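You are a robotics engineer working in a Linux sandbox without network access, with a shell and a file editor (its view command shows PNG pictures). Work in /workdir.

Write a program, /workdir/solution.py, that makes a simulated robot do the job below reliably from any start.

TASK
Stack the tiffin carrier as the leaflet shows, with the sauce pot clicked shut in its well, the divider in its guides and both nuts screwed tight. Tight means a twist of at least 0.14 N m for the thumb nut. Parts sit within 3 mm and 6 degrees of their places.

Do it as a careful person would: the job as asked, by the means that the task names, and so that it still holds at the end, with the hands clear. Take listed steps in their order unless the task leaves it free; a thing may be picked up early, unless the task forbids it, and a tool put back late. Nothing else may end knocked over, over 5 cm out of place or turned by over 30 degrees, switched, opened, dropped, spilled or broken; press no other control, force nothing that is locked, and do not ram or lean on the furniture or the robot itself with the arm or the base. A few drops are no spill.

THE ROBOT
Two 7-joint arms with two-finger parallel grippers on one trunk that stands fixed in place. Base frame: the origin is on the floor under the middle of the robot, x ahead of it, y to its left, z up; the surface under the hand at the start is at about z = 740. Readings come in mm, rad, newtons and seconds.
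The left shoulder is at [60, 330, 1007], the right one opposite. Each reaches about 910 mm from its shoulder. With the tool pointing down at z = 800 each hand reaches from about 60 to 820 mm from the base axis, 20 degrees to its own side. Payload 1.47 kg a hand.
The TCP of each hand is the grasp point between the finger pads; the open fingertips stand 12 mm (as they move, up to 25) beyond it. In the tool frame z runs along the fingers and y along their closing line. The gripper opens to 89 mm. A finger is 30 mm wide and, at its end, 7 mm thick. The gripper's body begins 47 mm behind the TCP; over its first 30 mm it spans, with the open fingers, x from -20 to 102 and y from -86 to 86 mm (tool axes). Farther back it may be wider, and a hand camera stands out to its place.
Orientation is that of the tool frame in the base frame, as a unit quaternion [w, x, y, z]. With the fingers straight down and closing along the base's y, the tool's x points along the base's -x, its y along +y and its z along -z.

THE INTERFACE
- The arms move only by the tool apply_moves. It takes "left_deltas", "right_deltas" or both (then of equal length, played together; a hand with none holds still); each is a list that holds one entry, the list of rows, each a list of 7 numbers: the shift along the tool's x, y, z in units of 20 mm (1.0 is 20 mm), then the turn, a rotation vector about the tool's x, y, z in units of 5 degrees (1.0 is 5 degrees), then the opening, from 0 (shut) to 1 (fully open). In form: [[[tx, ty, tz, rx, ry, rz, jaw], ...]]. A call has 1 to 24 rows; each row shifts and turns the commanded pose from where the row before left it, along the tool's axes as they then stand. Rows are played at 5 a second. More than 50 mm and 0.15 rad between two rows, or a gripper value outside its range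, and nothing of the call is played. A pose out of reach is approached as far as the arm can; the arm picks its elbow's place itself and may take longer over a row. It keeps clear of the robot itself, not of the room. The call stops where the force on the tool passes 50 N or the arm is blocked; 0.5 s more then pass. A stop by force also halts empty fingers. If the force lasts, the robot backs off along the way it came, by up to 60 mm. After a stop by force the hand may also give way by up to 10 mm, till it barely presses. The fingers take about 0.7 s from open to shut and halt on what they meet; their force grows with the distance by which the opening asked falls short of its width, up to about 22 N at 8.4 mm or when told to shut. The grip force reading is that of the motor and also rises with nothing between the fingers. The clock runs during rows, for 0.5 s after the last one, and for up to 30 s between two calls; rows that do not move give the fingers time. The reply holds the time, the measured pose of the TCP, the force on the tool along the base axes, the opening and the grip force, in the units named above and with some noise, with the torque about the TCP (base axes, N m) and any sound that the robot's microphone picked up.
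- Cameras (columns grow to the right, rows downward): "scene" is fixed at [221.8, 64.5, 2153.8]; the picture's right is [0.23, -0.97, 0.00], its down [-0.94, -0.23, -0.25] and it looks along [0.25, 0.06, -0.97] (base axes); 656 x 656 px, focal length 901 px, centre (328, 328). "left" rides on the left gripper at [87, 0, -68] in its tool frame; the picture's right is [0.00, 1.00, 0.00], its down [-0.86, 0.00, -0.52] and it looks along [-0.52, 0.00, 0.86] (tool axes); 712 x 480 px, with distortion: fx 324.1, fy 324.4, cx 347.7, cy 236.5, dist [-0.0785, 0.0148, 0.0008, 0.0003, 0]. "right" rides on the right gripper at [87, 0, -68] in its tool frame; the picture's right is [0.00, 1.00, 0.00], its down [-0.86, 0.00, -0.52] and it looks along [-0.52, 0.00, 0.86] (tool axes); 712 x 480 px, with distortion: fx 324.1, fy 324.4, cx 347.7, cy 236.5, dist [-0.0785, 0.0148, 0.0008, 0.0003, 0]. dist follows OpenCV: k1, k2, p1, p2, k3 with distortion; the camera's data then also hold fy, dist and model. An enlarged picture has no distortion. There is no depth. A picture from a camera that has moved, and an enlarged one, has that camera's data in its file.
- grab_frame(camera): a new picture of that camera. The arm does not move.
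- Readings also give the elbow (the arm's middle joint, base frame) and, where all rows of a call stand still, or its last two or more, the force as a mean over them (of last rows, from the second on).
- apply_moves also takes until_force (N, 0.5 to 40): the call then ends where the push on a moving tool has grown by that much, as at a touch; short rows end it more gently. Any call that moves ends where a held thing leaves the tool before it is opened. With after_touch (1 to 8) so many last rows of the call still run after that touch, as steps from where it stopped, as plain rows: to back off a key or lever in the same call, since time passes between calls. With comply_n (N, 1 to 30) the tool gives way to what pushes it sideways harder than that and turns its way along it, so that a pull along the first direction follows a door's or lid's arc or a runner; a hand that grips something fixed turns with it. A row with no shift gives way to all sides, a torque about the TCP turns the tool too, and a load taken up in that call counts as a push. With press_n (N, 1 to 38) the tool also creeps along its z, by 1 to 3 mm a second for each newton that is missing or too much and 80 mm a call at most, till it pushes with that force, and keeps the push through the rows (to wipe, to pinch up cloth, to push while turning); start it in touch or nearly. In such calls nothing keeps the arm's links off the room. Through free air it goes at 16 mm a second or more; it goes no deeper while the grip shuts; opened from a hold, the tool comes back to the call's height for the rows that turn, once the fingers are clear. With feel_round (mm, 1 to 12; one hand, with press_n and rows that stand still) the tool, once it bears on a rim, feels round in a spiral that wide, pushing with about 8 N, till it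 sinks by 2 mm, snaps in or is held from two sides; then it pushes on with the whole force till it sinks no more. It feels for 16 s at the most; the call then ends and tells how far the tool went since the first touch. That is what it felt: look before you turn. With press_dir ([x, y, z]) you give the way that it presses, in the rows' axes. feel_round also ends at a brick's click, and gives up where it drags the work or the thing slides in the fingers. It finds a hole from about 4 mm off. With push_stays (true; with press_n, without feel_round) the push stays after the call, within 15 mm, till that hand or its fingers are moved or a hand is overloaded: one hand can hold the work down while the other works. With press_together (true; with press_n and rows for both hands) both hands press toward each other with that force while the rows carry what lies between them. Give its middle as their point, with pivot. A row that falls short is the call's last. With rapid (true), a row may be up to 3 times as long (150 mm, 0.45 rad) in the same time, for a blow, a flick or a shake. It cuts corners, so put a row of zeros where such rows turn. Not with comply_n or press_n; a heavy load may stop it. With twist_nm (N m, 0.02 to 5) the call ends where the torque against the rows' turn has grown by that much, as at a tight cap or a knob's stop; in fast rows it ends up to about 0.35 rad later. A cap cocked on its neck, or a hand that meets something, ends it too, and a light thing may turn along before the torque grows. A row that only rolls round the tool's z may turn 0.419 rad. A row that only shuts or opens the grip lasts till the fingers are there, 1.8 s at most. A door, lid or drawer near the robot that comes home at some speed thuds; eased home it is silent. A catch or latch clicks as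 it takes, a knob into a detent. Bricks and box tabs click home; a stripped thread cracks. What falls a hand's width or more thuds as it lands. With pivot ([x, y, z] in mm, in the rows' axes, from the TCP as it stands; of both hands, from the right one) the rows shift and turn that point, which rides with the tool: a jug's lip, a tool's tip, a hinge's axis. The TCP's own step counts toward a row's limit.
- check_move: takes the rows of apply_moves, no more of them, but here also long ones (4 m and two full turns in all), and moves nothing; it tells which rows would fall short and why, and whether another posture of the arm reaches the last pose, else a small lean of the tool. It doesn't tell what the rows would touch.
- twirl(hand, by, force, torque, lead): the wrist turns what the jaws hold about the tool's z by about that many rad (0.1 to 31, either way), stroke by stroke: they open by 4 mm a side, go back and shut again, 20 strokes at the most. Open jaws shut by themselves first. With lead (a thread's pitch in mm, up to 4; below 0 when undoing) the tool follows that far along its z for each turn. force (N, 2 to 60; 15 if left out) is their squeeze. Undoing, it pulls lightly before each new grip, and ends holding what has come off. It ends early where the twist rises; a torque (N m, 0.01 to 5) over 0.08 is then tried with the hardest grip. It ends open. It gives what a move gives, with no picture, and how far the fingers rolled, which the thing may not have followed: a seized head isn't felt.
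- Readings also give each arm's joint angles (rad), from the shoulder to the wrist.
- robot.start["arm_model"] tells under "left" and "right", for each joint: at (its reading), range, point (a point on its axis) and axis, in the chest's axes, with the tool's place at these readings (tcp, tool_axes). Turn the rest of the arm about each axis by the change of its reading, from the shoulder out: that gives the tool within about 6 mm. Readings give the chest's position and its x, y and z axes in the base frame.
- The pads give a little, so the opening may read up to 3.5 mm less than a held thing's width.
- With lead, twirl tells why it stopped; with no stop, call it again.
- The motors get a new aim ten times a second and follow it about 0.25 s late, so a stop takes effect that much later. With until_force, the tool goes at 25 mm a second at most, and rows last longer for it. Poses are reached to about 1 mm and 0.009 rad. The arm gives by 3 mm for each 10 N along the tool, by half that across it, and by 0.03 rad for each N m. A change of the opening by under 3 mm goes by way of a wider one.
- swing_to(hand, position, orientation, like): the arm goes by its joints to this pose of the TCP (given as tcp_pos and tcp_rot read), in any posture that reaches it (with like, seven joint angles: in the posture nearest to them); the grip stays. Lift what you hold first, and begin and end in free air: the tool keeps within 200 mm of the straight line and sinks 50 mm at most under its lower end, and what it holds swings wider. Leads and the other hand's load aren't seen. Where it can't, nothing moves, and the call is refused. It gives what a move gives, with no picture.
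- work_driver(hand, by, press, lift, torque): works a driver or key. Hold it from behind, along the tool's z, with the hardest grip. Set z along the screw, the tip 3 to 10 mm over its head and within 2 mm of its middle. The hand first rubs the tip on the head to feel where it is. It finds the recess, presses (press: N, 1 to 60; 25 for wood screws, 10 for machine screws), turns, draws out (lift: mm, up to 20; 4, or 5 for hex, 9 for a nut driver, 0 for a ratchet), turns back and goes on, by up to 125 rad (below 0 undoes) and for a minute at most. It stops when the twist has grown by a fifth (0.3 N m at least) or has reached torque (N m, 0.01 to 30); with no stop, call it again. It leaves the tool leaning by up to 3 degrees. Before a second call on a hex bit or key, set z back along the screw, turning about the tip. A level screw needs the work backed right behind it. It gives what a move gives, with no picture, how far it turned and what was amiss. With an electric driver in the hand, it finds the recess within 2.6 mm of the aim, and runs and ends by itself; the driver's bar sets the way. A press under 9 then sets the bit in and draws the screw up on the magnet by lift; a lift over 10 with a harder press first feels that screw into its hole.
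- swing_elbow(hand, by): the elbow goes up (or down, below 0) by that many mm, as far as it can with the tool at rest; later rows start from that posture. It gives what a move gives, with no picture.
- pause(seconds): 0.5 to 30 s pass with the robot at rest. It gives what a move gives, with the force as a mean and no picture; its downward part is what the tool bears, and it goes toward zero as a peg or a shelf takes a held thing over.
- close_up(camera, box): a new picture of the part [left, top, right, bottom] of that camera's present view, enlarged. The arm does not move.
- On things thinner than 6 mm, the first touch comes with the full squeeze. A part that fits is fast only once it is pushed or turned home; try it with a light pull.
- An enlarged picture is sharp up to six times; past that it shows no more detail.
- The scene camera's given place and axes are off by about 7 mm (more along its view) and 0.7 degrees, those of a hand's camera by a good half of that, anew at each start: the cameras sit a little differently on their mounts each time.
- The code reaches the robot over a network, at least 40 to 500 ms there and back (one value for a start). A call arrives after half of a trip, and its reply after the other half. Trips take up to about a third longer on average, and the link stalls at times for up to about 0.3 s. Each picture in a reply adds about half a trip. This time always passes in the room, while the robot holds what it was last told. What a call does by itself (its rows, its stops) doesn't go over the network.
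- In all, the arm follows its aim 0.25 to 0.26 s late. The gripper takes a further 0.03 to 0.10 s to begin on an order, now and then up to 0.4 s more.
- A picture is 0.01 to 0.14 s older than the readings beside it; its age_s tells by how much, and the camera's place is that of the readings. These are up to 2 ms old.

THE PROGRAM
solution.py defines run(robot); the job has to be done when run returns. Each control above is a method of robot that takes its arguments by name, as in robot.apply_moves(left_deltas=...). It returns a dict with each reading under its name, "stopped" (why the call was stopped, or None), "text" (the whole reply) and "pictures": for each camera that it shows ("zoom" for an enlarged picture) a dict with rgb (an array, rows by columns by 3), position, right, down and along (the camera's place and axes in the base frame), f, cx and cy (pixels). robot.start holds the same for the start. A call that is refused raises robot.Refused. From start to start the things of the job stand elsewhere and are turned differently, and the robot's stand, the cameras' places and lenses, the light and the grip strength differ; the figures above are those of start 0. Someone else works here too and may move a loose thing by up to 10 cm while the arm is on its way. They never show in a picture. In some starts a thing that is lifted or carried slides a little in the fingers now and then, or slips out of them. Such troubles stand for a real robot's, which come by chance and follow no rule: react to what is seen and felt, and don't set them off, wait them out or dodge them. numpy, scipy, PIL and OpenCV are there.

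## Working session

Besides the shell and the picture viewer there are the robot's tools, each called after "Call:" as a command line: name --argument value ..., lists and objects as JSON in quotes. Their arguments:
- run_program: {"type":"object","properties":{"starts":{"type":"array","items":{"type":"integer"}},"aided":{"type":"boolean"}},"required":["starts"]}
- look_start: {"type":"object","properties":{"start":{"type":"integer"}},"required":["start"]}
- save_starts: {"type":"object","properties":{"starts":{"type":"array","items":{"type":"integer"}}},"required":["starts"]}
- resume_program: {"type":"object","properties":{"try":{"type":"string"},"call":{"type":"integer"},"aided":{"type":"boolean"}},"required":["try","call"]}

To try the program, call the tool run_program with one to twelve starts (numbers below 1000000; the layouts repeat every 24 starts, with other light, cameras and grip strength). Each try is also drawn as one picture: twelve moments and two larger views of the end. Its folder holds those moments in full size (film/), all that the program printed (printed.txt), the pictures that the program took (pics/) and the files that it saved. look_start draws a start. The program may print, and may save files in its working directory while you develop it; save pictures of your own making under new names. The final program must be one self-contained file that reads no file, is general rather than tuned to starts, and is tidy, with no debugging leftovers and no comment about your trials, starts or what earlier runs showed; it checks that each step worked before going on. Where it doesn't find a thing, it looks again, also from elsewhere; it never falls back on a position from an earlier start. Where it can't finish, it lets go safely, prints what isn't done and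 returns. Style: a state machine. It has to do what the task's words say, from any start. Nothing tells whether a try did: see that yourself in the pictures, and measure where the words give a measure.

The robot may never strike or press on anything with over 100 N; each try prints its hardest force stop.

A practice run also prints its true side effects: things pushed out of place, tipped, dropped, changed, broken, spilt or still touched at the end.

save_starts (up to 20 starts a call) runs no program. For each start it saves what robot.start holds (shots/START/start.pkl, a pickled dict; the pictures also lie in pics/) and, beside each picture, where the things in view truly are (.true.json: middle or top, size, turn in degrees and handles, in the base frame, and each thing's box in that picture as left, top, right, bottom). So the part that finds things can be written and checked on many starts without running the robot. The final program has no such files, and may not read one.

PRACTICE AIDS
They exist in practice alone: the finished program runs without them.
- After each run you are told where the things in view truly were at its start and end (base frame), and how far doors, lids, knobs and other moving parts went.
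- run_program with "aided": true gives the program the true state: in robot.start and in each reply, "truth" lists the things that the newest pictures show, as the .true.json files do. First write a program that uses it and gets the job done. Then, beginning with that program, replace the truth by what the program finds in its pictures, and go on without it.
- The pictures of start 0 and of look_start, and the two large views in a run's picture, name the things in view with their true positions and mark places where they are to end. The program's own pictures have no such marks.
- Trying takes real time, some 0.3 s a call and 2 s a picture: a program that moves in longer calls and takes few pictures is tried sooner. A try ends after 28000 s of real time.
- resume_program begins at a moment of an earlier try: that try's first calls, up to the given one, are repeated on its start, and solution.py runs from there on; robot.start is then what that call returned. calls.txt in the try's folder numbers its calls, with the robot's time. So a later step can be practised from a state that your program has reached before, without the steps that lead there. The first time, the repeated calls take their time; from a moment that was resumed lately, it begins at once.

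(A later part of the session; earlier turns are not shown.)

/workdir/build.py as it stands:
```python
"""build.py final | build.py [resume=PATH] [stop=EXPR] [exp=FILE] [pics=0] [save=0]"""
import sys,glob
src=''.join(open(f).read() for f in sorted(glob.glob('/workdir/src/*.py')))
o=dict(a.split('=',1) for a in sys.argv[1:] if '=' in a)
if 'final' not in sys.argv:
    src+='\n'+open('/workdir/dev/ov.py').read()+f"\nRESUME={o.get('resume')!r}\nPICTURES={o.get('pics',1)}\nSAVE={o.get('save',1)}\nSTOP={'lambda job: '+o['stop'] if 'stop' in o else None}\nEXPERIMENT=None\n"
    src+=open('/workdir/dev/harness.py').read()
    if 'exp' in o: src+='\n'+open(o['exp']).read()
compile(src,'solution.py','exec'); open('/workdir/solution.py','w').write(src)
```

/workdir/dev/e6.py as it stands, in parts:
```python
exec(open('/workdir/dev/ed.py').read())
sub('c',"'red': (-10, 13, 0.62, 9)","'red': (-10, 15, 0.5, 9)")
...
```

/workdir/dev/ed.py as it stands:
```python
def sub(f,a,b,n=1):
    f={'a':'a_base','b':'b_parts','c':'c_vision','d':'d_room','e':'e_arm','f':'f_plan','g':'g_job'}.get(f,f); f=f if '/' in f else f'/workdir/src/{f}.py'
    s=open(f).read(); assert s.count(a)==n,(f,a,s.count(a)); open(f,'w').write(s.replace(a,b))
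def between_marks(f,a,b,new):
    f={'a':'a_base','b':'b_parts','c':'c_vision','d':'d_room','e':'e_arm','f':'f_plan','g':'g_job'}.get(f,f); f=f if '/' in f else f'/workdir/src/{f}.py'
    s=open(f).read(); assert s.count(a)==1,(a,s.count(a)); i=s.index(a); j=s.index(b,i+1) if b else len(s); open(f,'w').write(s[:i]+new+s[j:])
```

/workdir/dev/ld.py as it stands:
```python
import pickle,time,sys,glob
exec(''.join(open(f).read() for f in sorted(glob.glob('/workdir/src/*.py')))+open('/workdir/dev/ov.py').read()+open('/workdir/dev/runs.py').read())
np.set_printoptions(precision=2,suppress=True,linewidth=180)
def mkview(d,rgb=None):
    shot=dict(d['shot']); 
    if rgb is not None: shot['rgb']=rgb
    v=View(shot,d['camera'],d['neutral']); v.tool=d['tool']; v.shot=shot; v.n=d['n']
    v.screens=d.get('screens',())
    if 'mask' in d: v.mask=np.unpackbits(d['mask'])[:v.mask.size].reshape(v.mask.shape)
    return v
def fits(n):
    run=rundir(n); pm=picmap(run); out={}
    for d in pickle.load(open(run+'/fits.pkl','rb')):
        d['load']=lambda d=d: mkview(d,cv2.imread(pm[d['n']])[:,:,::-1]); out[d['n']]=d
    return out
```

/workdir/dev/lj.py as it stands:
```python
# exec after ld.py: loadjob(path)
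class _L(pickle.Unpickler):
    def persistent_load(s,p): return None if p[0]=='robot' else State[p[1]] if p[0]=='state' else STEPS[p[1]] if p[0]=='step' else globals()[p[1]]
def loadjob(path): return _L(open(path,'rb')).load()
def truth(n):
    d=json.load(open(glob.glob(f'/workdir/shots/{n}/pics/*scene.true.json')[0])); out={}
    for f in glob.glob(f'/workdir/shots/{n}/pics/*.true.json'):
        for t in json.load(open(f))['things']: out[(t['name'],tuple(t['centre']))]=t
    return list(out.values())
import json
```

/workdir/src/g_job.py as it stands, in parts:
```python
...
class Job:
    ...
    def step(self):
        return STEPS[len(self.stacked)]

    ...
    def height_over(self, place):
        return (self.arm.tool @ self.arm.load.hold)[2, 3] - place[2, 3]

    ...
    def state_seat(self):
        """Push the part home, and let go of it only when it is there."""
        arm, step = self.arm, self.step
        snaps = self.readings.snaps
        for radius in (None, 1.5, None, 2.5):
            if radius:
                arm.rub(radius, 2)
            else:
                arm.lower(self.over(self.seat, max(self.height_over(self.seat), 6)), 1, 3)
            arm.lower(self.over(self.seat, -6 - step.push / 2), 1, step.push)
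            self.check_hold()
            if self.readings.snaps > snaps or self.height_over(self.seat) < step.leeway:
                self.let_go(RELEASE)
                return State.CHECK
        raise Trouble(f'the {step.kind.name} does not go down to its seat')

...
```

```bash
cd /workdir; python3 - <<'E'
exec(open('/workdir/dev/ed.py').read())
sub('g',"if self.readings.snaps > snaps or self.height_over(self.seat) < step.leeway:","if self.readings.snaps > snaps or -3 - step.leeway < self.height_over(self.seat) < step.leeway:")
sub('g',"does not go down to its seat')","does not come to rest on its seat')")
E
python3 build.py final; python3 dev/fake.py 5 2>&1 | tail -3; python3 build.py
```

```text
5 done 10 t1412 calls 720 pics 185 cpu 33 divider:l21s6g27 lid:r10Rg28 handle:r50Rg18 nut:l10Rg8
```

Call:
run_program --starts '[72,73,74,75,76,77,78,79,80,81,85,88]'

```text
start 72: the program ran to its end; ended at 1631 s after 935 calls; force stops 0; side effects: none; picture: runs/025_start72/film.png
truly, at the start (base frame, mm): tiffin frame middle [605.0, 175.0, 832.0], turned -86.0 degrees; green tiffin tin middle [427.0, 404.0, 762.0], turned -100.0 degrees; yellow tiffin tin middle [774.0, 336.0, 762.0], turned -87.0 degrees; pink tiffin tin middle [547.0, -111.0, 762.0], turned -106.0 degrees; divider middle [715.0, 97.0, 761.0], turned -91.0 degrees; sauce pot middle [785.0, 88.0, 752.0], turned -12.0 degrees; tiffin lid middle [715.0, -46.0, 752.0], turned -97.0 degrees; tiffin handle middle [766.0, -169.0, 761.0], turned 16.0 degrees; sauce pot stopper middle [471.0, 110.0, 747.0], turned 154.0 degrees; thumb nut middle [534.0, 293.0, 748.0], turned -172.0 degrees; thumb nut middle [596.0, 349.0, 748.0], turned -76.0 degrees; pink hood middle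 [560.0, -255.0, 763.0], turned -90.0 degrees; teal hood middle [645.0, -255.0, 763.0], turned -90.0 degrees
truly, at the end (base frame, mm): tiffin frame middle [602.0, 176.0, 832.0], turned -84.0 degrees; green tiffin tin middle [602.0, 177.0, 770.0], turned -84.0 degrees; yellow tiffin tin middle [601.0, 175.0, 811.0], turned -84.0 degrees; pink tiffin tin middle [602.0, 176.0, 852.0], turned -85.0 degrees; tiffin lid middle [603.0, 177.0, 883.0], turned -75.0 degrees; tiffin handle middle [602.0, 175.0, 916.0], turned -84.0 degrees; thumb nut middle [595.0, 244.0, 908.0], turned -164.0 degrees; thumb nut middle [609.0, 107.0, 908.0], turned -116.0 degrees; pink collar middle [560.0, -340.0, 749.0], turned -90.0 degrees
!! slid yellow tin ENTER [-0.7 -0.1  0.2] [-0.1  2.9  0.1]
enter the yellow tin does not find its way in

start 73: the program ran to its end; ended at 1378 s after 896 calls; force stops 0; side effects: none; picture: runs/025_start73/film.png
truly, at the start (base frame, mm): tiffin frame middle [641.0, 175.0, 832.0], turned -97.0 degrees; green tiffin tin middle [422.0, 373.0, 762.0], turned 34.0 degrees; yellow tiffin tin middle [736.0, 388.0, 762.0], turned -107.0 degrees; pink tiffin tin middle [495.0, -118.0, 762.0], turned 130.0 degrees; divider middle [766.0, 188.0, 761.0], turned -86.0 degrees; sauce pot middle [404.0, 157.0, 752.0], turned 170.0 degrees; tiffin lid middle [751.0, 0.0, 752.0], turned -95.0 degrees; tiffin handle middle [790.0, -143.0, 761.0], turned -1.0 degrees; sauce pot stopper middle [423.0, 46.0, 747.0], turned -160.0 degrees; thumb nut middle [617.0, 11.0, 748.0], turned 87.0 degrees; thumb nut middle [531.0, 155.0, 748.0], turned -166.0 degrees; pink hood middle [560.0, -255.0, 763.0], turned -90.0 degrees; teal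 hood middle [645.0, -255.0, 763.0], turned -90.0 degrees; pink collar middle [560.0, -340.0, 749.0], turned -90.0 degrees; yellow hood middle [730.0, -255.0, 763.0], turned -90.0 degrees; teal collar middle [645.0, -340.0, 749.0], turned -90.0 degrees
truly, at the end (base frame, mm): tiffin frame middle [640.0, 177.0, 832.0], turned -101.0 degrees; green tiffin tin middle [639.0, 177.0, 770.0], turned 79.0 degrees; yellow tiffin tin middle [640.0, 178.0, 811.0], turned -101.0 degrees; pink tiffin tin middle [641.0, 178.0, 852.0], turned 79.0 degrees; tiffin lid middle [641.0, 178.0, 883.0], turned -59.0 degrees; tiffin handle middle [640.0, 177.0, 916.0], turned 79.0 degrees; thumb nut middle [626.0, 110.0, 908.0], turned 106.0 degrees; thumb nut middle [654.0, 245.0, 908.0], turned 139.0 degrees; pink collar middle [560.0, -340.0, 749.0], turned -90.0 degrees
align the left arm was stopped: stopped (left hand): the held thing left the tool; the commanded pose is now the measured one
!! slid green tin ALIGN [-1.3 -0.5  5.2] [ 0.3  0.6 -1.1]
!! slid pink tin ALIGN [-0.3 -0.2  3. ] [-0.2 -0.5  0.2]
!! slid handle ALIGN [0.1 0.  2.7] [0.2 0.4 0.2]

start 74: the program ran to its end; ended at 1145 s after 857 calls; force stops 0; side effects: none; picture: runs/025_start74/film.png
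truly, at the start (base frame, mm): tiffin frame middle [613.0, 161.0, 832.0], turned -72.0 degrees; green tiffin tin middle [528.0, 369.0, 762.0], turned -70.0 degrees; yellow tiffin tin middle [756.0, 397.0, 762.0], turned -177.0 degrees; pink tiffin tin middle [377.0, -21.0, 762.0], turned -74.0 degrees; divider middle [761.0, 140.0, 761.0], turned -66.0 degrees; sauce pot middle [745.0, 232.0, 752.0], turned -141.0 degrees; tiffin lid middle [622.0, -44.0, 752.0], turned -99.0 degrees; tiffin handle middle [836.0, -162.0, 761.0], turned -179.0 degrees; sauce pot stopper middle [426.0, 127.0, 747.0], turned 91.0 degrees; thumb nut middle [830.0, 21.0, 748.0], turned 138.0 degrees; thumb nut middle [444.0, 217.0, 748.0], turned -17.0 degrees; pink hood middle [560.0, -255.0, 763.0], turned -90.0 degrees; teal hood middle [645.0, -255.0, 763.0], turned -90.0 degrees
truly, at the end (base frame, mm): tiffin frame middle [611.0, 162.0, 832.0], turned -73.0 degrees; green tiffin tin middle [610.0, 162.0, 770.0], turned 107.0 degrees; yellow tiffin tin middle [610.0, 163.0, 811.0], turned -73.0 degrees; pink tiffin tin middle [611.0, 163.0, 852.0], turned -73.0 degrees; tiffin lid middle [610.0, 164.0, 883.0], turned -82.0 degrees; tiffin handle middle [611.0, 161.0, 916.0], turned 107.0 degrees; thumb nut middle [842.0, 90.0, 748.0], turned 143.0 degrees; thumb nut middle [631.0, 96.0, 908.0], turned -45.0 degrees; pink baby bottle middle [560.0, -425.0, 796.0], turned -90.0 degrees; pink collar middle [560.0, -340.0, 749.0], turned -90.0 degrees
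ed (forearm on something outside); the commanded pose is now the measured one
find_part the nut is out of reach
find_part the nut is out of reach
find_part the nut is out of reach
find_part the nut is out of reach
find_part the nut is out of reach
find_part the nut is out of reach
Not done: the nut

start 75: the program ran to its end; ended at 1322 s after 944 calls; force stops 0; side effects: none; picture: runs/025_start75/film.png
truly, at the start (base frame, mm): tiffin frame middle [614.0, 142.0, 832.0], turned -103.0 degrees; green tiffin tin middle [599.0, 358.0, 762.0], turned -91.0 degrees; yellow tiffin tin middle [742.0, 349.0, 762.0], turned 84.0 degrees; pink tiffin tin middle [427.0, -111.0, 762.0], turned -70.0 degrees; divider middle [744.0, 185.0, 761.0], turned -76.0 degrees; sauce pot middle [481.0, 286.0, 752.0], turned -169.0 degrees; tiffin lid middle [677.0, -64.0, 752.0], turned -57.0 degrees; tiffin handle middle [846.0, -211.0, 761.0], turned 63.0 degrees; sauce pot stopper middle [427.0, 26.0, 747.0], turned 23.0 degrees; thumb nut middle [421.0, 229.0, 748.0], turned -63.0 degrees; thumb nut middle [407.0, 166.0, 748.0], turned 179.0 degrees; pink hood middle [560.0, -255.0, 763.0], turned -90.0 degrees; teal hood middle [645.0, -255.0, 763.0], turned -90.0 degrees; pink collar middle [560.0, -340.0, 749.0], turned -90.0 degrees; teal collar middle [645.0, -340.0, 749.0], turned -90.0 degrees; yellow hood middle [730.0, -255.0, 763.0], turned -90.0 degrees
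truly, at the end (base frame, mm): tiffin frame middle [614.0, 142.0, 832.0], turned -103.0 degrees; green tiffin tin middle [614.0, 142.0, 770.0], turned -104.0 degrees; yellow tiffin tin middle [615.0, 142.0, 811.0], turned 77.0 degrees; pink tiffin tin middle [615.0, 142.0, 852.0], turned -103.0 degrees; tiffin lid middle [615.0, 141.0, 883.0], turned -40.0 degrees; tiffin handle middle [614.0, 141.0, 916.0], turned 77.0 degrees; thumb nut middle [630.0, 209.0, 908.0], turned -74.0 degrees; thumb nut middle [598.0, 75.0, 908.0], turned 136.0 degrees; pink baby bottle middle [560.0, -425.0, 796.0], turned -90.0 degrees; pink collar middle [560.0, -340.0, 749.0], turned -90.0 degrees
align the left hand was stopped: stopped in row 9 (left hand): the held thing left the tool; the commanded pose is now the measured one
!! slid handle ALIGN [ 0.3 -0.   5.4] [ 0.1  0.1 -0.2]

start 76: the program ran to its end; ended at 1466 s after 974 calls; force stops 0; side effects: none; picture: runs/025_start76/film.png
truly, at the start (base frame, mm): tiffin frame middle [637.0, 221.0, 832.0], turned -83.0 degrees; green tiffin tin middle [393.0, 430.0, 762.0], turned -4.0 degrees; yellow tiffin tin middle [716.0, 453.0, 762.0], turned 21.0 degrees; pink tiffin tin middle [527.0, -15.0, 762.0], turned -152.0 degrees; divider middle [756.0, 252.0, 761.0], turned -100.0 degrees; sauce pot middle [562.0, 381.0, 752.0], turned -90.0 degrees; tiffin lid middle [707.0, 38.0, 752.0], turned -102.0 degrees; tiffin handle middle [730.0, -65.0, 761.0], turned 1.0 degrees; sauce pot stopper middle [458.0, 292.0, 747.0], turned 138.0 degrees; thumb nut middle [484.0, 165.0, 748.0], turned -99.0 degrees; thumb nut middle [814.0, 238.0, 748.0], turned -26.0 degrees; pink hood middle [560.0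, -155.0, 763.0], turned -90.0 degrees; teal hood middle [645.0, -155.0, 763.0], turned -90.0 degrees; pink collar middle [560.0, -240.0, 749.0], turned -90.0 degrees; yellow hood middle [730.0, -155.0, 763.0], turned -90.0 degrees; pink baby bottle middle [560.0, -325.0, 796.0], turned -90.0 degrees
truly, at the end (base frame, mm): tiffin frame middle [635.0, 221.0, 832.0], turned -84.0 degrees; green tiffin tin middle [634.0, 221.0, 770.0], turned -83.0 degrees; yellow tiffin tin middle [635.0, 222.0, 811.0], turned -85.0 degrees; pink tiffin tin middle [635.0, 222.0, 852.0], turned -84.0 degrees; tiffin lid middle [636.0, 222.0, 883.0], turned -81.0 degrees; tiffin handle middle [635.0, 220.0, 916.0], turned 97.0 degrees; thumb nut middle [627.0, 290.0, 908.0], turned -76.0 degrees; thumb nut middle [642.0, 153.0, 908.0], turned -70.0 degrees; pink baby bottle middle [560.0, -325.0, 796.0], turned -90.0 degrees; blue powder pot middle [560.0, -630.0, 761.0], turned -90.0 degrees
!! slid yellow tin ENTER [-0.1  0.2  0.2] [ 0.5  0.3 -0.1]

start 77: the program ran to its end; ended at 1422 s after 853 calls; force stops 0; side effects: none; picture: runs/025_start77/film.png
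truly, at the start (base frame, mm): tiffin frame middle [630.0, 140.0, 832.0], turned -90.0 degrees; green tiffin tin middle [396.0, 334.0, 762.0], turned 125.0 degrees; yellow tiffin tin middle [705.0, 357.0, 762.0], turned -44.0 degrees; pink tiffin tin middle [545.0, -56.0, 762.0], turned 89.0 degrees; divider middle [790.0, 133.0, 761.0], turned -120.0 degrees; sauce pot middle [531.0, 205.0, 752.0], turned 24.0 degrees; tiffin lid middle [723.0, -59.0, 752.0], turned -11.0 degrees; tiffin handle middle [894.0, -120.0, 761.0], turned 82.0 degrees; sauce pot stopper middle [484.0, 90.0, 747.0], turned 130.0 degrees; thumb nut middle [722.0, 43.0, 748.0], turned -124.0 degrees; thumb nut middle [763.0, 224.0, 748.0], turned -172.0 degrees; pink hood middle [560.0, -255.0, 763.0], turned -90.0 degrees; teal hood middle [645.0, -255.0, 763.0], turned -90.0 degrees
truly, at the end (base frame, mm): tiffin frame middle [628.0, 140.0, 832.0], turned -89.0 degrees; green tiffin tin middle [628.0, 140.0, 770.0], turned -88.0 degrees; yellow tiffin tin middle [628.0, 140.0, 811.0], turned -89.0 degrees; pink tiffin tin middle [629.0, 139.0, 852.0], turned -89.0 degrees; tiffin lid middle [630.0, 139.0, 883.0], turned 5.0 degrees; tiffin handle middle [629.0, 139.0, 916.0], turned -89.0 degrees; thumb nut middle [630.0, 71.0, 908.0], turned -62.0 degrees; thumb nut middle [627.0, 209.0, 908.0], turned -154.0 degrees; pink baby bottle middle [560.0, -425.0, 796.0], turned -90.0 degrees; pink collar middle [560.0, -340.0, 749.0], turned -90.0 degrees

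start 78: the program ran to its end; ended at 1394 s after 836 calls; force stops 0; side effects: none; picture: runs/025_start78/film.png
truly, at the start (base frame, mm): tiffin frame middle [593.0, 154.0, 832.0], turned -92.0 degrees; green tiffin tin middle [525.0, 380.0, 762.0], turned -150.0 degrees; yellow tiffin tin middle [726.0, 354.0, 762.0], turned -80.0 degrees; pink tiffin tin middle [572.0, -64.0, 762.0], turned 87.0 degrees; divider middle [718.0, 83.0, 761.0], turned -127.0 degrees; sauce pot middle [409.0, 97.0, 752.0], turned -142.0 degrees; tiffin lid middle [727.0, -63.0, 752.0], turned -143.0 degrees; tiffin handle middle [841.0, -185.0, 761.0], turned 7.0 degrees; sauce pot stopper middle [474.0, 251.0, 747.0], turned 172.0 degrees; thumb nut middle [410.0, 152.0, 748.0], turned 97.0 degrees; thumb nut middle [460.0, 154.0, 748.0], turned 164.0 degrees; pink hood middle [560.0, -255.0, 763.0], turned -90.0 degrees; teal hood middle [645.0, -255.0, 763.0], turned -90.0 degrees; pink collar middle [560.0, -340.0, 749.0], turned -90.0 degrees; yellow hood middle [730.0, -255.0, 763.0], turned -90.0 degrees; divider holder middle [718.0, 83.0, 748.0], turned -127.0 degrees
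truly, at the end (base frame, mm): tiffin frame middle [590.0, 155.0, 832.0], turned -93.0 degrees; green tiffin tin middle [590.0, 156.0, 770.0], turned -92.0 degrees; yellow tiffin tin middle [590.0, 156.0, 811.0], turned -92.0 degrees; pink tiffin tin middle [590.0, 156.0, 852.0], turned -92.0 degrees; tiffin lid middle [592.0, 156.0, 883.0], turned -129.0 degrees; tiffin handle middle [590.0, 154.0, 916.0], turned 88.0 degrees; thumb nut middle [587.0, 86.0, 908.0], turned 79.0 degrees; thumb nut middle [593.0, 224.0, 908.0], turned 138.0 degrees; pink baby bottle middle [560.0, -425.0, 796.0], turned -90.0 degrees; pink collar middle [560.0, -340.0, 749.0], turned -90.0 degrees
!! slid handle ALIGN [-0.2  0.1  6.3] [0.3 0.6 0. ]

start 79: the program ran to its end; ended at 1455 s after 988 calls; force stops 0; side effects: none; picture: runs/025_start79/film.png
truly, at the start (base frame, mm): tiffin frame middle [622.0, 235.0, 832.0], turned 89.0 degrees; green tiffin tin middle [507.0, 461.0, 762.0], turned 177.0 degrees; yellow tiffin tin middle [763.0, 450.0, 762.0], turned 73.0 degrees; pink tiffin tin middle [445.0, -53.0, 762.0], turned -8.0 degrees; divider middle [726.0, 251.0, 761.0], turned -98.0 degrees; sauce pot middle [489.0, 248.0, 752.0], turned 78.0 degrees; tiffin lid middle [646.0, 5.0, 752.0], turned 62.0 degrees; tiffin handle middle [802.0, -147.0, 761.0], turned 5.0 degrees; sauce pot stopper middle [750.0, 128.0, 747.0], turned 46.0 degrees; thumb nut middle [392.0, 229.0, 748.0], turned -106.0 degrees; thumb nut middle [426.0, 141.0, 748.0], turned -170.0 degrees; pink hood middle [560.0, -205.0, 763.0], turned -90.0 degrees; teal hood middle [645.0, -205.0, 763.0], turned -90.0 degrees; pink collar middle [560.0, -290.0, 749.0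], turned -90.0 degrees; yellow hood middle [730.0, -205.0, 763.0], turned -90.0 degrees; teal collar middle [645.0, -290.0, 749.0], turned -90.0 degrees
truly, at the end (base frame, mm): tiffin frame middle [622.0, 235.0, 832.0], turned 85.0 degrees; green tiffin tin middle [623.0, 236.0, 770.0], turned -95.0 degrees; yellow tiffin tin middle [623.0, 235.0, 811.0], turned 85.0 degrees; pink tiffin tin middle [623.0, 236.0, 852.0], turned 85.0 degrees; tiffin lid middle [623.0, 235.0, 883.0], turned 88.0 degrees; tiffin handle middle [622.0, 234.0, 916.0], turned 85.0 degrees; thumb nut middle [616.0, 166.0, 908.0], turned -126.0 degrees; thumb nut middle [628.0, 304.0, 908.0], turned -174.0 degrees
 SEAT [-6.1 -0.1  1.7] [-0.1  0.9 -0.1]
seat the stopper does not come to rest on its seat
!! slid stopper RECOVER [-4.2  0.1  6.5] [  0.  -14.4   0. ]
!! slid pink tin ALIGN [ 2.4 -0.9  4.8] [ 0.6 -0.3  1.9]
!! slid lid ALIGN [0.1 0.1 3.9] [ 0.2  0.7 -0. ]
pick the handle is no longer where it was

start 80: the program ran to its end; ended at 1437 s after 993 calls; force stops 0; side effects: none; picture: runs/025_start80/film.png
truly, at the start (base frame, mm): tiffin frame middle [634.0, 152.0, 832.0], turned -93.0 degrees; green tiffin tin middle [583.0, 382.0, 762.0], turned -82.0 degrees; yellow tiffin tin middle [755.0, 386.0, 762.0], turned -5.0 degrees; pink tiffin tin middle [520.0, -119.0, 762.0], turned 95.0 degrees; divider middle [755.0, 126.0, 761.0], turned -75.0 degrees; sauce pot middle [497.0, 188.0, 752.0], turned -116.0 degrees; tiffin lid middle [702.0, -34.0, 752.0], turned 81.0 degrees; tiffin handle middle [868.0, -212.0, 761.0], turned -8.0 degrees; sauce pot stopper middle [492.0, 95.0, 747.0], turned 28.0 degrees; thumb nut middle [411.0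, 176.0, 748.0], turned -103.0 degrees; thumb nut middle [451.0, 36.0, 748.0], turned -10.0 degrees; pink hood middle [560.0, -255.0, 763.0], turned -90.0 degrees; teal hood middle [645.0, -255.0, 763.0], turned -90.0 degrees; pink collar middle [560.0, -340.0, 749.0], turned -90.0 degrees
truly, at the end (base frame, mm): tiffin frame middle [631.0, 152.0, 832.0], turned -93.0 degrees; green tiffin tin middle [632.0, 152.0, 770.0], turned 87.0 degrees; yellow tiffin tin middle [631.0, 152.0, 811.0], turned -93.0 degrees; pink tiffin tin middle [632.0, 153.0, 852.0], turned 87.0 degrees; tiffin lid middle [632.0, 152.0, 883.0], turned 99.0 degrees; tiffin handle middle [631.0, 152.0, 916.0], turned 87.0 degrees; thumb nut middle [635.0, 221.0, 908.0], turned -105.0 degrees; thumb nut middle [627.0, 83.0, 908.0], turned -14.0 degrees; pink collar middle [560.0, -340.0, 749.0], turned -90.0 degrees
g left the tool; the commanded pose is now the measured one
align the left hand was stopped: stopped in row 1 (left hand): the held thing left the tool; the commanded pose is now the measured one
!! slid lid ALIGN [-0.8  0.1  6.3] [ 0.1  0.8 -0. ]
!! slid handle ALIGN [0.5 0.3 6.1] [ 0.2  0.3 -0.1]

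start 81: the program ran to its end; ended at 1561 s after 1163 calls; force stops 0; side effects: none; picture: runs/025_start81/film.png
truly, at the start (base frame, mm): tiffin frame middle [576.0, 162.0, 832.0], turned 78.0 degrees; green tiffin tin middle [588.0, 355.0, 762.0], turned -95.0 degrees; yellow tiffin tin middle [759.0, 419.0, 762.0], turned -1.0 degrees; pink tiffin tin middle [518.0, -60.0, 762.0], turned 30.0 degrees; divider middle [762.0, 206.0, 761.0], turned -100.0 degrees; sauce pot middle [470.0, 388.0, 752.0], turned -57.0 degrees; tiffin lid middle [746.0, -54.0, 752.0], turned -94.0 degrees; tiffin handle middle [859.0, -190.0, 761.0], turned -19.0 degrees; sauce pot stopper middle [626.0, -188.0, 747.0], turned -66.0 degrees; thumb nut middle [455.0, 185.0, 748.0], turned 74.0 degrees; thumb nut middle [698.0, 270.0, 748.0], turned -40.0 degrees; pink hood middle [560.0, -255.0, 763.0], turned -90.0 degrees; teal hood middle [645.0, -255.0, 763.0], turned -90.0 degrees; pink collar middle [560.0, -340.0, 749.0], turned -90.0 degrees; divider holder middle [762.0, 206.0, 748.0], turned -100.0 degrees; pink baby bottle middle [560.0, -425.0, 796.0], turned -90.0 degrees
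truly, at the end (base frame, mm): tiffin frame middle [574.0, 163.0, 832.0], turned 76.0 degrees; green tiffin tin middle [574.0, 162.0, 770.0], turned -104.0 degrees; yellow tiffin tin middle [574.0, 163.0, 811.0], turned 76.0 degrees; pink tiffin tin middle [574.0, 163.0, 852.0], turned 76.0 degrees; tiffin lid middle [575.0, 164.0, 883.0], turned -77.0 degrees; tiffin handle middle [574.0, 163.0, 916.0], turned 77.0 degrees; thumb nut middle [590.0, 230.0, 908.0], turned 137.0 degrees; thumb nut middle [557.0, 96.0, 908.0], turned -69.0 degrees; pink baby bottle middle [560.0, -425.0, 796.0], turned -90.0 degrees; pink collar middle [560.0, -340.0, 749.0], turned -90.0 degrees
find_part the yellow tin is nowhere to be seen
find_part the yellow tin is nowhere to be seen
find_part the yellow tin is nowhere to be seen
find_part the yellow tin is nowhere to be seen

start 85: the program ran to its end; ended at 1171 s after 808 calls; force stops 0; side effects: none; picture: runs/025_start85/film.png
truly, at the start (base frame, mm): tiffin frame middle [572.0, 206.0, 832.0], turned 179.0 degrees; green tiffin tin middle [580.0, 434.0, 762.0], turned -93.0 degrees; yellow tiffin tin middle [758.0, 424.0, 762.0], turned 168.0 degrees; pink tiffin tin middle [386.0, 33.0, 762.0], turned 68.0 degrees; divider middle [743.0, 193.0, 761.0], turned -95.0 degrees; sauce pot middle [499.0, 311.0, 752.0], turned -53.0 degrees; tiffin lid middle [642.0, 47.0, 752.0], turned -80.0 degrees; tiffin handle middle [744.0, -93.0, 761.0], turned -4.0 degrees; sauce pot stopper middle [401.0, 264.0, 747.0], turned -51.0 degrees; thumb nut middle [792.0, 107.0, 748.0], turned 11.0 degrees; thumb nut middle [371.0, 343.0, 748.0], turned -2.0 degrees; pink hood middle [560.0, -155.0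, 763.0], turned -90.0 degrees; teal hood middle [645.0, -155.0, 763.0], turned -90.0 degrees; pink collar middle [560.0, -240.0, 749.0], turned -90.0 degrees; pink baby bottle middle [560.0, -325.0, 796.0], turned -90.0 degrees; teal collar middle [645.0, -240.0, 749.0], turned -90.0 degrees
truly, at the end (base frame, mm): tiffin frame middle [572.0, 205.0, 832.0], turned 179.0 degrees; green tiffin tin middle [572.0, 205.0, 770.0], turned 178.0 degrees; yellow tiffin tin middle [573.0, 204.0, 811.0], turned 179.0 degrees; pink tiffin tin middle [573.0, 205.0, 852.0], turned -1.0 degrees; tiffin lid middle [573.0, 205.0, 883.0], turned -66.0 degrees; tiffin handle middle [572.0, 205.0, 916.0], turned -1.0 degrees; thumb nut middle [503.0, 207.0, 908.0], turned 103.0 degrees; thumb nut middle [641.0, 204.0, 908.0], turned -47.0 degrees; pink baby bottle middle [560.0, -325.0, 796.0], turned -90.0 degrees; blue powder pot middle [560.0, -630.0, 761.0], turned -90.0 degrees

start 88: the program ran to its end; ended at 1571 s after 853 calls; force stops 0; side effects: none; picture: runs/025_start88/film.png
truly, at the start (base frame, mm): tiffin frame middle [644.0, 143.0, 832.0], turned -98.0 degrees; green tiffin tin middle [552.0, 363.0, 762.0], turned 79.0 degrees; yellow tiffin tin middle [741.0, 335.0, 762.0], turned -8.0 degrees; pink tiffin tin middle [451.0, -65.0, 762.0], turned -34.0 degrees; divider middle [772.0, 64.0, 761.0], turned -85.0 degrees; sauce pot middle [435.0, 313.0, 752.0], turned -40.0 degrees; tiffin lid middle [682.0, -71.0, 752.0], turned -8.0 degrees; tiffin handle middle [763.0, -164.0, 761.0], turned 2.0 degrees; sauce pot stopper middle [460.0, 94.0, 747.0], turned -53.0 degrees; thumb nut middle [528.0, 120.0, 748.0], turned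 67.0 degrees; thumb nut middle [512.0, 211.0, 748.0], turned 112.0 degrees; pink hood middle [560.0, -255.0, 763.0], turned -90.0 degrees; teal hood middle [645.0, -255.0, 763.0], turned -90.0 degrees; pink collar middle [560.0, -340.0, 749.0], turned -90.0 degrees; pink baby bottle middle [560.0, -425.0, 796.0], turned -90.0 degrees; yellow hood middle [730.0, -255.0, 763.0], turned -90.0 degrees
truly, at the end (base frame, mm): tiffin frame middle [644.0, 145.0, 832.0], turned -98.0 degrees; green tiffin tin middle [643.0, 145.0, 770.0], turned -98.0 degrees; yellow tiffin tin middle [643.0, 145.0, 811.0], turned 82.0 degrees; pink tiffin tin middle [644.0, 145.0, 852.0], turned -97.0 degrees; tiffin lid middle [645.0, 145.0, 883.0], turned 3.0 degrees; tiffin handle middle [643.0, 145.0, 916.0], turned 83.0 degrees; thumb nut middle [653.0, 213.0, 908.0], turned 17.0 degrees; thumb nut middle [635.0, 76.0, 908.0], turned 90.0 degrees; pink baby bottle middle [560.0, -425.0, 796.0], turned -90.0 degrees; pink collar middle [560.0, -340.0, 749.0], turned -90.0 degrees
!! slid yellow tin ENTER [-0.2  0.4 -0.1] [ 0.4 -0.5 -0.2]
```

```bash
cd /workdir && ls && wc -l src/*.py && ls runs | tail -15 && awk '/^  #[0-9]+/{n=$1} /^!!/{print n,$0}' runs/025_start74/out.txt
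```

```text
build.py
dev
pics
runs
shots
solution.py
src
src_v1
src_v2
src_v3
src_v4
src_v5
src_v6
start0
summ.py
  116 src/a_base.py
  262 src/b_parts.py
  462 src/c_vision.py
  120 src/d_room.py
  429 src/e_arm.py
  164 src/f_plan.py
  525 src/g_job.py
 2078 total
024_start68
024_start69
024_start70
025_start72
025_start73
025_start74
025_start75
025_start76
025_start77
025_start78
025_start79
025_start80
025_start81
025_start85
025_start88
#714 !! TROUBLE state_pick the nut is no longer where it was
#747 !! TROUBLE state_pick the fingers closed to 0.0 mm on the nut
#772 !! TROUBLE state_pick the left hand was stopped: stopped in row 9 (left hand): the arm was blocked (forearm on something outside); the commanded pose is now the measured one
#789 !! TROUBLE state_find_part the nut is out of reach
#802 !! TROUBLE state_find_part the nut is out of reach
#815 !! TROUBLE state_find_part the nut is out of reach
#828 !! TROUBLE state_find_part the nut is out of reach
#841 !! TROUBLE state_find_part the nut is out of reach
#854 !! TROUBLE state_find_part the nut is out of reach
```

```bash
cd /workdir && cat src/a_base.py src/b_parts.py
```

```text
"""Stack the tiffin carrier in the leaflet's order and screw its two nuts tight.

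Lengths are in mm and angles in rad. A pose is a 4 x 4 matrix. A part's own frame has its origin
in the middle of its underside, z up, and x along its ears or its length.
"""
import contextlib
import itertools
from dataclasses import dataclass
from enum import Enum, auto

import cv2
import numpy as np
from scipy import ndimage
from scipy.spatial.transform import Rotation

TABLE_Z = 740.0
WORK_X = (240.0, 1000.0)
WORK_Y = (-380.0, 620.0)
X_AXIS, Y_AXIS, Z_AXIS = np.eye(3)
DEG = np.pi / 180


class Trouble(Exception):
    """A step did not go as it should; the message says what was seen or felt.

    `remedy` is the state to go on with, where the usual recovery would not help.
    """

    def __init__(self, message, remedy=None):
        super().__init__(message)
        self.remedy = remedy


class NoWay(Trouble):
    """An arm has found no way to a pose."""


# ------------------------------------------------------------------------------------ geometry

def unit(v):
    return v / np.maximum(np.linalg.norm(v, axis=-1, keepdims=True), 1e-12)


def wrap(angle, period=2 * np.pi):
    return (angle + period / 2) % period - period / 2


def turn(rotvec):
    return cv2.Rodrigues(np.asarray(rotvec, float))[0]


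def rotvec_of(rotation):
    return Rotation.from_matrix(rotation[:3, :3]).as_rotvec()


def pose(position=(0, 0, 0), rotation=None):
    matrix = np.eye(4)
    matrix[:3, 3] = position
    if rotation is not None:
        matrix[:3, :3] = rotation
    return matrix


def level_pose(position, yaw=0.0):
    return pose(position, turn(Z_AXIS * yaw))


def inverse(matrix):
    return pose(-matrix[:3, :3].T @ matrix[:3, 3], matrix[:3, :3].T)


def moved(matrix, points):
    return np.asarray(points) @ matrix[:3, :3].T + matrix[:3, 3]


def shifted(matrix, shift):
    return pose(matrix[:3, 3] + shift, matrix[:3, :3])


def raised(matrix, height):
    return shifted(matrix, Z_AXIS * height)


def yaw_of(matrix):
    return np.arctan2(matrix[1, 0], matrix[0, 0])


def tilt_of(matrix):
    return np.arccos(np.clip(matrix[2, 2], -1, 1))


def between(start, end, share):
    rotation = start[:3, :3] @ turn(share * rotvec_of(inverse(start) @ end))
    return pose(start[:3, 3] + share * (end[:3, 3] - start[:3, 3]), rotation)


def alike(one, other, distance, angle):
    step = inverse(one) @ other
    return np.linalg.norm(step[:3, 3]) < distance and np.linalg.norm(rotvec_of(step)) < angle


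def ring(radius, z, count=24, first=0.0, last=2 * np.pi):
    angles = first + (np.arange(count) + 0.5) / count * (last - first)
    return np.stack([radius * np.cos(angles), radius * np.sin(angles), np.full(count, float(z))], 1)


def tool_down(heading, lean=0.0, towards=0.0):
    """Fingers down, camera side at `heading`, the tips leaning out by `lean` at azimuth `towards`."""
    axis = np.array([np.sin(towards), -np.cos(towards), 0.0])
    return turn(axis * lean) @ turn(Z_AXIS * heading) @ np.diag([1.0, -1.0, -1.0])


def tip_reach(opening):
    """How far the fingertips stand beyond the TCP; they swing on 55 mm links."""
    return np.sqrt(55.0 ** 2 - (opening / 2 - 8.6) ** 2) - 29.7


# --------------------------------------------------------------------------------------- parts

POST_X, POST_RADIUS, POST_TOP = 69.0, 3.0, 184.0
PLATE_TOP = 8.0
TIN_HEIGHT, TIN_INSIDE, TIN_OUTSIDE, EAR_TOP = 45.0, 54.0, 56.3, 40.0
TIN_PITCH, TIN_FLOOR = 41.0, 4.0
HOLE_RADIUS = 4.25
BAR_TOP = 3.5
THREAD_RUN = 6.7


@dataclass
class Edge:
    """Points on a visible edge, its direction, the way off the part, and the part's colour there."""
    points: np.ndarray
    along: np.ndarray
    outward: np.ndarray
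    colour: str


def arc(radius, z, colour, count=40, span=(0.0, 2 * np.pi), x=0.0, hollow=False):
    points = ring(radius, z, count, *span)
    outward = unit(points * [1, 1, 0])
    return Edge(points + X_AXIS * x, np.cross(Z_AXIS, outward), -outward if hollow else outward, colour)


def segment(start, end, outward, colour, count=8):
    start, end = np.array(start, float), np.array(end, float)
    points = start + (np.arange(count)[:, None] + 0.5) / count * (end - start)
    return Edge(points, np.tile(unit(end - start), (count, 1)),
                np.tile(np.array(outward, float), (count, 1)), colour)


def facing(eye, radius, x=0.0):
    """The span of angles of an upright cylinder's side that the eye sees."""
    middle = np.arctan2(eye[1], eye[0] - x)
    half = np.arccos(min(1.0, radius / max(np.hypot(eye[0] - x, eye[1]), 1e-6)))
    return middle - half, middle + half


def flanks(eye, radius, bottom, top, colour, count, x=0.0):
    sides = [np.array([np.cos(a), np.sin(a), 0.0]) for a in facing(eye, radius, x)]
    return [segment(side * radius + [x, 0, bottom], side * radius + [x, 0, top], side, colour, count)
            for side in sides]


def cylinder(eye, radius, bottom, top, colour):
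    first, last = facing(eye, radius)
    edges = [arc(radius, top, colour, 36, (last, first + 2 * np.pi))]
    if last - first > 0.3:
        edges.append(arc(radius, bottom, colour, 24, (first, last)))
    if np.hypot(eye[0], eye[1]) > 0.4 * eye[2] + radius:
        edges += flanks(eye, radius, bottom, top, colour, 4)
    return edges


def lug(side, start, end, half_width, z, holed=True):
    """A flat steel end that reaches along x, with the post's hole in it."""
    edges = [segment([side * end, 1 - half_width, z], [side * end, half_width - 1, z],
                     X_AXIS * side, 'steel')]
    edges += [segment([side * start, y * half_width, z], [side * (end - 1), y * half_width, z],
                      Y_AXIS * y, 'steel') for y in (-1, 1)]
    if holed:
        edges.append(arc(HOLE_RADIUS, z, 'steel', 18, x=side * POST_X, hollow=True))
    return edges


def post_edges(eye, lowest, places=(-POST_X, POST_X)):
    edges = []
    for x in places:
        edges += flanks(eye, POST_RADIUS, lowest, POST_TOP - 3, 'any', 16, x)
        edges.append(arc(2, POST_TOP, 'any', 16, x=x))
    return edges


def frame_edges(eye):
    edges = [arc(60, 6.7, 'steel', 30, (a + 0.3, a + np.pi - 0.3)) for a in (0, np.pi)]
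    for side in (-1, 1):
        edges += lug(side, 62, 81, 13, 6, holed=False)
    return edges + post_edges(eye, 30)


def tin_edges(eye):
    edges = [arc(TIN_INSIDE, TIN_HEIGHT, 'cream', 80)]
    for side in (-1, 1):
        edges += lug(side, 61, 80, 11, EAR_TOP)
    return edges


def pot_edges(eye):
    return cylinder(eye, 18, 0, 25, 'orange') + [arc(16.5, 25, 'any', 36), arc(18, 25, 'any', 16, facing(eye, 24))]


def stopper_edges(eye):
    return cylinder(eye, 18, 6.3, 14.1, 'blue') + [arc(17.5, 14.6, 'any', 14, facing(eye, 24))]


def nut_edges(eye):
    return cylinder(eye, 12.5, 7, 17, 'gold') + [arc(3.35, 17, 'any', 14),
                                                 arc(12.5, 17, 'any', 14, facing(eye, 18))]


def lid_edges(eye):
    return cylinder(eye, 16.8, 11, 23.7, 'navy') + [arc(56, 6, 'cream', 70)]


def brow(eye, centre, radius, along, half, outward, colour):
    """The outline of a rounded edge that runs `half` mm either way from `centre`."""
    normal = unit(np.cross(along, eye - centre))
    normal *= np.sign(normal @ outward)
    middle = centre + radius * normal
    return segment(middle - half * along, middle + half * along, normal, colour, 12)


def handle_edges(eye):
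    edges = []
    for side in (-1, 1):
        hidden_to = side * (eye[0] + (side * 35.5 - eye[0]) * (eye[2] - BAR_TOP) / (eye[2] - 41))
        if hidden_to < 78:
            edges += lug(side, max(42, hidden_to), 81, 12, BAR_TOP, holed=hidden_to < 63)
        z = 39 if side * eye[1] < 9 else 31
        edges.append(brow(eye, np.array([0, side * 5, z]), 4, X_AXIS, 26, Y_AXIS * side, 'wood'))
        if side * eye[0] > 40:
            edges += [segment([side * x, -7, 39], [side * x, 7, 39], -X_AXIS * side, colour, 12)
                      for x, colour in ((32.5, 'steel'), (35.5, 'any'))]
        elif side * eye[0] < -20:
            edges.append(brow(eye, np.array([side * 28.5, 0, 39]), 4, Y_AXIS, 4.5, X_AXIS * side, 'wood'))
    return edges


def divider_edges(eye):
    """The outline of a plate; its lower edge, which stands in a slot, is left out."""
    edges = []
    for side in (-1, 1):
        if side * eye[1] < 1.5:
            edges.append(segment([-47, side * 1.5, 34], [47, side * 1.5, 34], Y_AXIS * side, 'red', 24))
        else:
            edges += [segment([end * 37, side * 1.5, 0], [end * 47, side * 1.5, 0], -Z_AXIS, 'red', 4)
                      for end in (-1, 1)]
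        if side * eye[0] < 49:
            edges.append(segment([side * 49, -1, 33.5], [side * 49, 1, 33.5], X_AXIS * side, 'red', 4))
        else:
            edges.append(segment([side * 49, -1, 0.5], [side * 49, 1, 0.5], X_AXIS * side, 'red', 4))
        for face in (-1, 1):
            end_seen, face_seen = side * eye[0] > 49, face * eye[1] > 1.5
            if end_seen != face_seen:
                edges.append(segment([side * 49, face * 1.5, 3], [side * 49, face * 1.5, 31],
                                     Y_AXIS * face if end_seen else X_AXIS * side, 'red'))
    return edges


@dataclass(frozen=True)
class Grip:
    """How to take a part: its width there, the fingertips' height, and spots as (x, y, heading)."""
    width: float
    tips: float
    spots: tuple
    margin: float = 9.0

    def tools(self, lean=0.0):
        """The tool's poses in the part's frame, the tips leaning out to the camera's side."""
        for x, y, heading in self.spots:
            rotation = tool_down(heading, lean, heading)
            ahead = min(9, 25 * np.sin(lean)) * np.cos(lean)
            tips = [x + ahead * np.cos(heading), y + ahead * np.sin(heading), self.tips + 15 * np.sin(lean)]
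            yield pose(tips - rotation[:, 2] * tip_reach(self.width), rotation)


def by_rim(*angles):
    spots = [(54.3 * np.cos(a), 54.3 * np.sin(a), a + side) for a in np.radians([*angles, *np.add(angles, 180)])
             for side in (-np.pi / 2, np.pi / 2)]
    return Grip(4.8, 24.0, tuple(spots))


def all_round(width, tips):
    return Grip(width, tips, tuple((0, 0, heading) for heading in np.arange(24) * 15 * DEG))


def across(width, tips, heading=0.0):
    return Grip(width, tips, ((0, 0, heading), (0, 0, heading + np.pi)))


@dataclass(frozen=True)
class Kind:
    """What is known of a part: its look, its bulk as upright cylinders (x, radius, top), its grips."""
    name: str
    colour: str
    edges: object
    bulk: tuple
    grips: tuple = ()
    round: bool = False

    @property
    def radius(self):
        return max(abs(x) + radius for x, radius, _ in self.bulk)

    @property
    def height(self):
        return max(top for _, _, top in self.bulk)

    @property
    def outline(self):
        """Points round the part, with a little to spare."""
        return np.vstack([ring(radius + 3, z, 12) + X_AXIS * x for x, radius, top in self.bulk for z in (0, top)])


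TIN_BULK = ((0, 57, 45), (-POST_X, 15, 40), (POST_X, 15, 40))
FRAME = Kind('frame', 'steel', frame_edges, ((0, 60, 8), (-POST_X, 16, 6), (POST_X, 16, 6),
                                             (-POST_X, 3, POST_TOP), (POST_X, 3, POST_TOP)))
GREEN_TIN = Kind('green tin', 'green', tin_edges, TIN_BULK, (by_rim(90),))
YELLOW_TIN = Kind('yellow tin', 'gold', tin_edges, TIN_BULK, (by_rim(62, 118),))
PINK_TIN = Kind('pink tin', 'pink', tin_edges, TIN_BULK, (by_rim(90),))
POT = Kind('sauce pot', 'orange', pot_edges, ((0, 18, 25),), (all_round(36, 10),), True)
STOPPER = Kind('stopper', 'blue', stopper_edges, ((0, 18, 15),), (all_round(36, 7.3),), True)
DIVIDER = Kind('divider', 'red', divider_edges, tuple((x, 6, 34) for x in range(-44, 45, 11)), (across(3, 17),))
LID = Kind('lid', 'navy', lid_edges, ((0, 56, 6), (0, 17, 24)), (all_round(33.6, 9),), True)
HANDLE = Kind('handle', 'wood', handle_edges,
              tuple((x, 14, 43 if abs(x) < 30 else 4) for x in range(-69, 70, 23)),
              (across(18, 24), across(71, 18, np.pi / 2)))
NUT = Kind('nut', 'gold', nut_edges, ((0, 12.5, 17),), (all_round(25, 7),), True)
TINS = (GREEN_TIN, YELLOW_TIN, PINK_TIN)


@dataclass(frozen=True)
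class Step:
    """One step of the leaflet: a part and its seat, in the frame's axes.

    The part is led to its seat by `guide`, which it first meets `entry` mm higher up. A tin's foot
    then has to find the tin that it `nests` in. `push` is the force that seats the part, and
    `leeway` how far over its seat it may then seem to be.
    """
    kind: Kind
    guide: Kind
    z: float
    entry: float
    nests: Kind = None
    x: float = 0.0
    yaw: float = 0.0
    push: float = 3.0
    leeway: float = 2.0


def tin_step(level):
    z = PLATE_TOP + level * TIN_PITCH
    return Step(TINS[level], FRAME, z, POST_TOP - z - EAR_TOP + 2.5, TINS[level - 1] if level else None)


LID_Z = PLATE_TOP + 3 * TIN_PITCH
HANDLE_Z = LID_Z + 24
NUT_Z = HANDLE_Z + 4.2
STEPS = (
    tin_step(0),
    Step(POT, GREEN_TIN, PLATE_TOP + TIN_FLOOR, 7),
    Step(STOPPER, POT, PLATE_TOP + TIN_FLOOR + 25 - 6.3, 6.3, push=14.0, leeway=1.3),
    tin_step(1),
    Step(DIVIDER, YELLOW_TIN, PLATE_TOP + TIN_PITCH + TIN_FLOOR, 29, yaw=np.pi / 2, leeway=12.0),
    tin_step(2),
    Step(LID, PINK_TIN, LID_Z, 4),
    Step(HANDLE, FRAME, HANDLE_Z, POST_TOP - HANDLE_Z),
    *(Step(NUT, FRAME, NUT_Z, POST_TOP - NUT_Z, x=x, push=5.0) for x in (-POST_X, POST_X)),
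)
```

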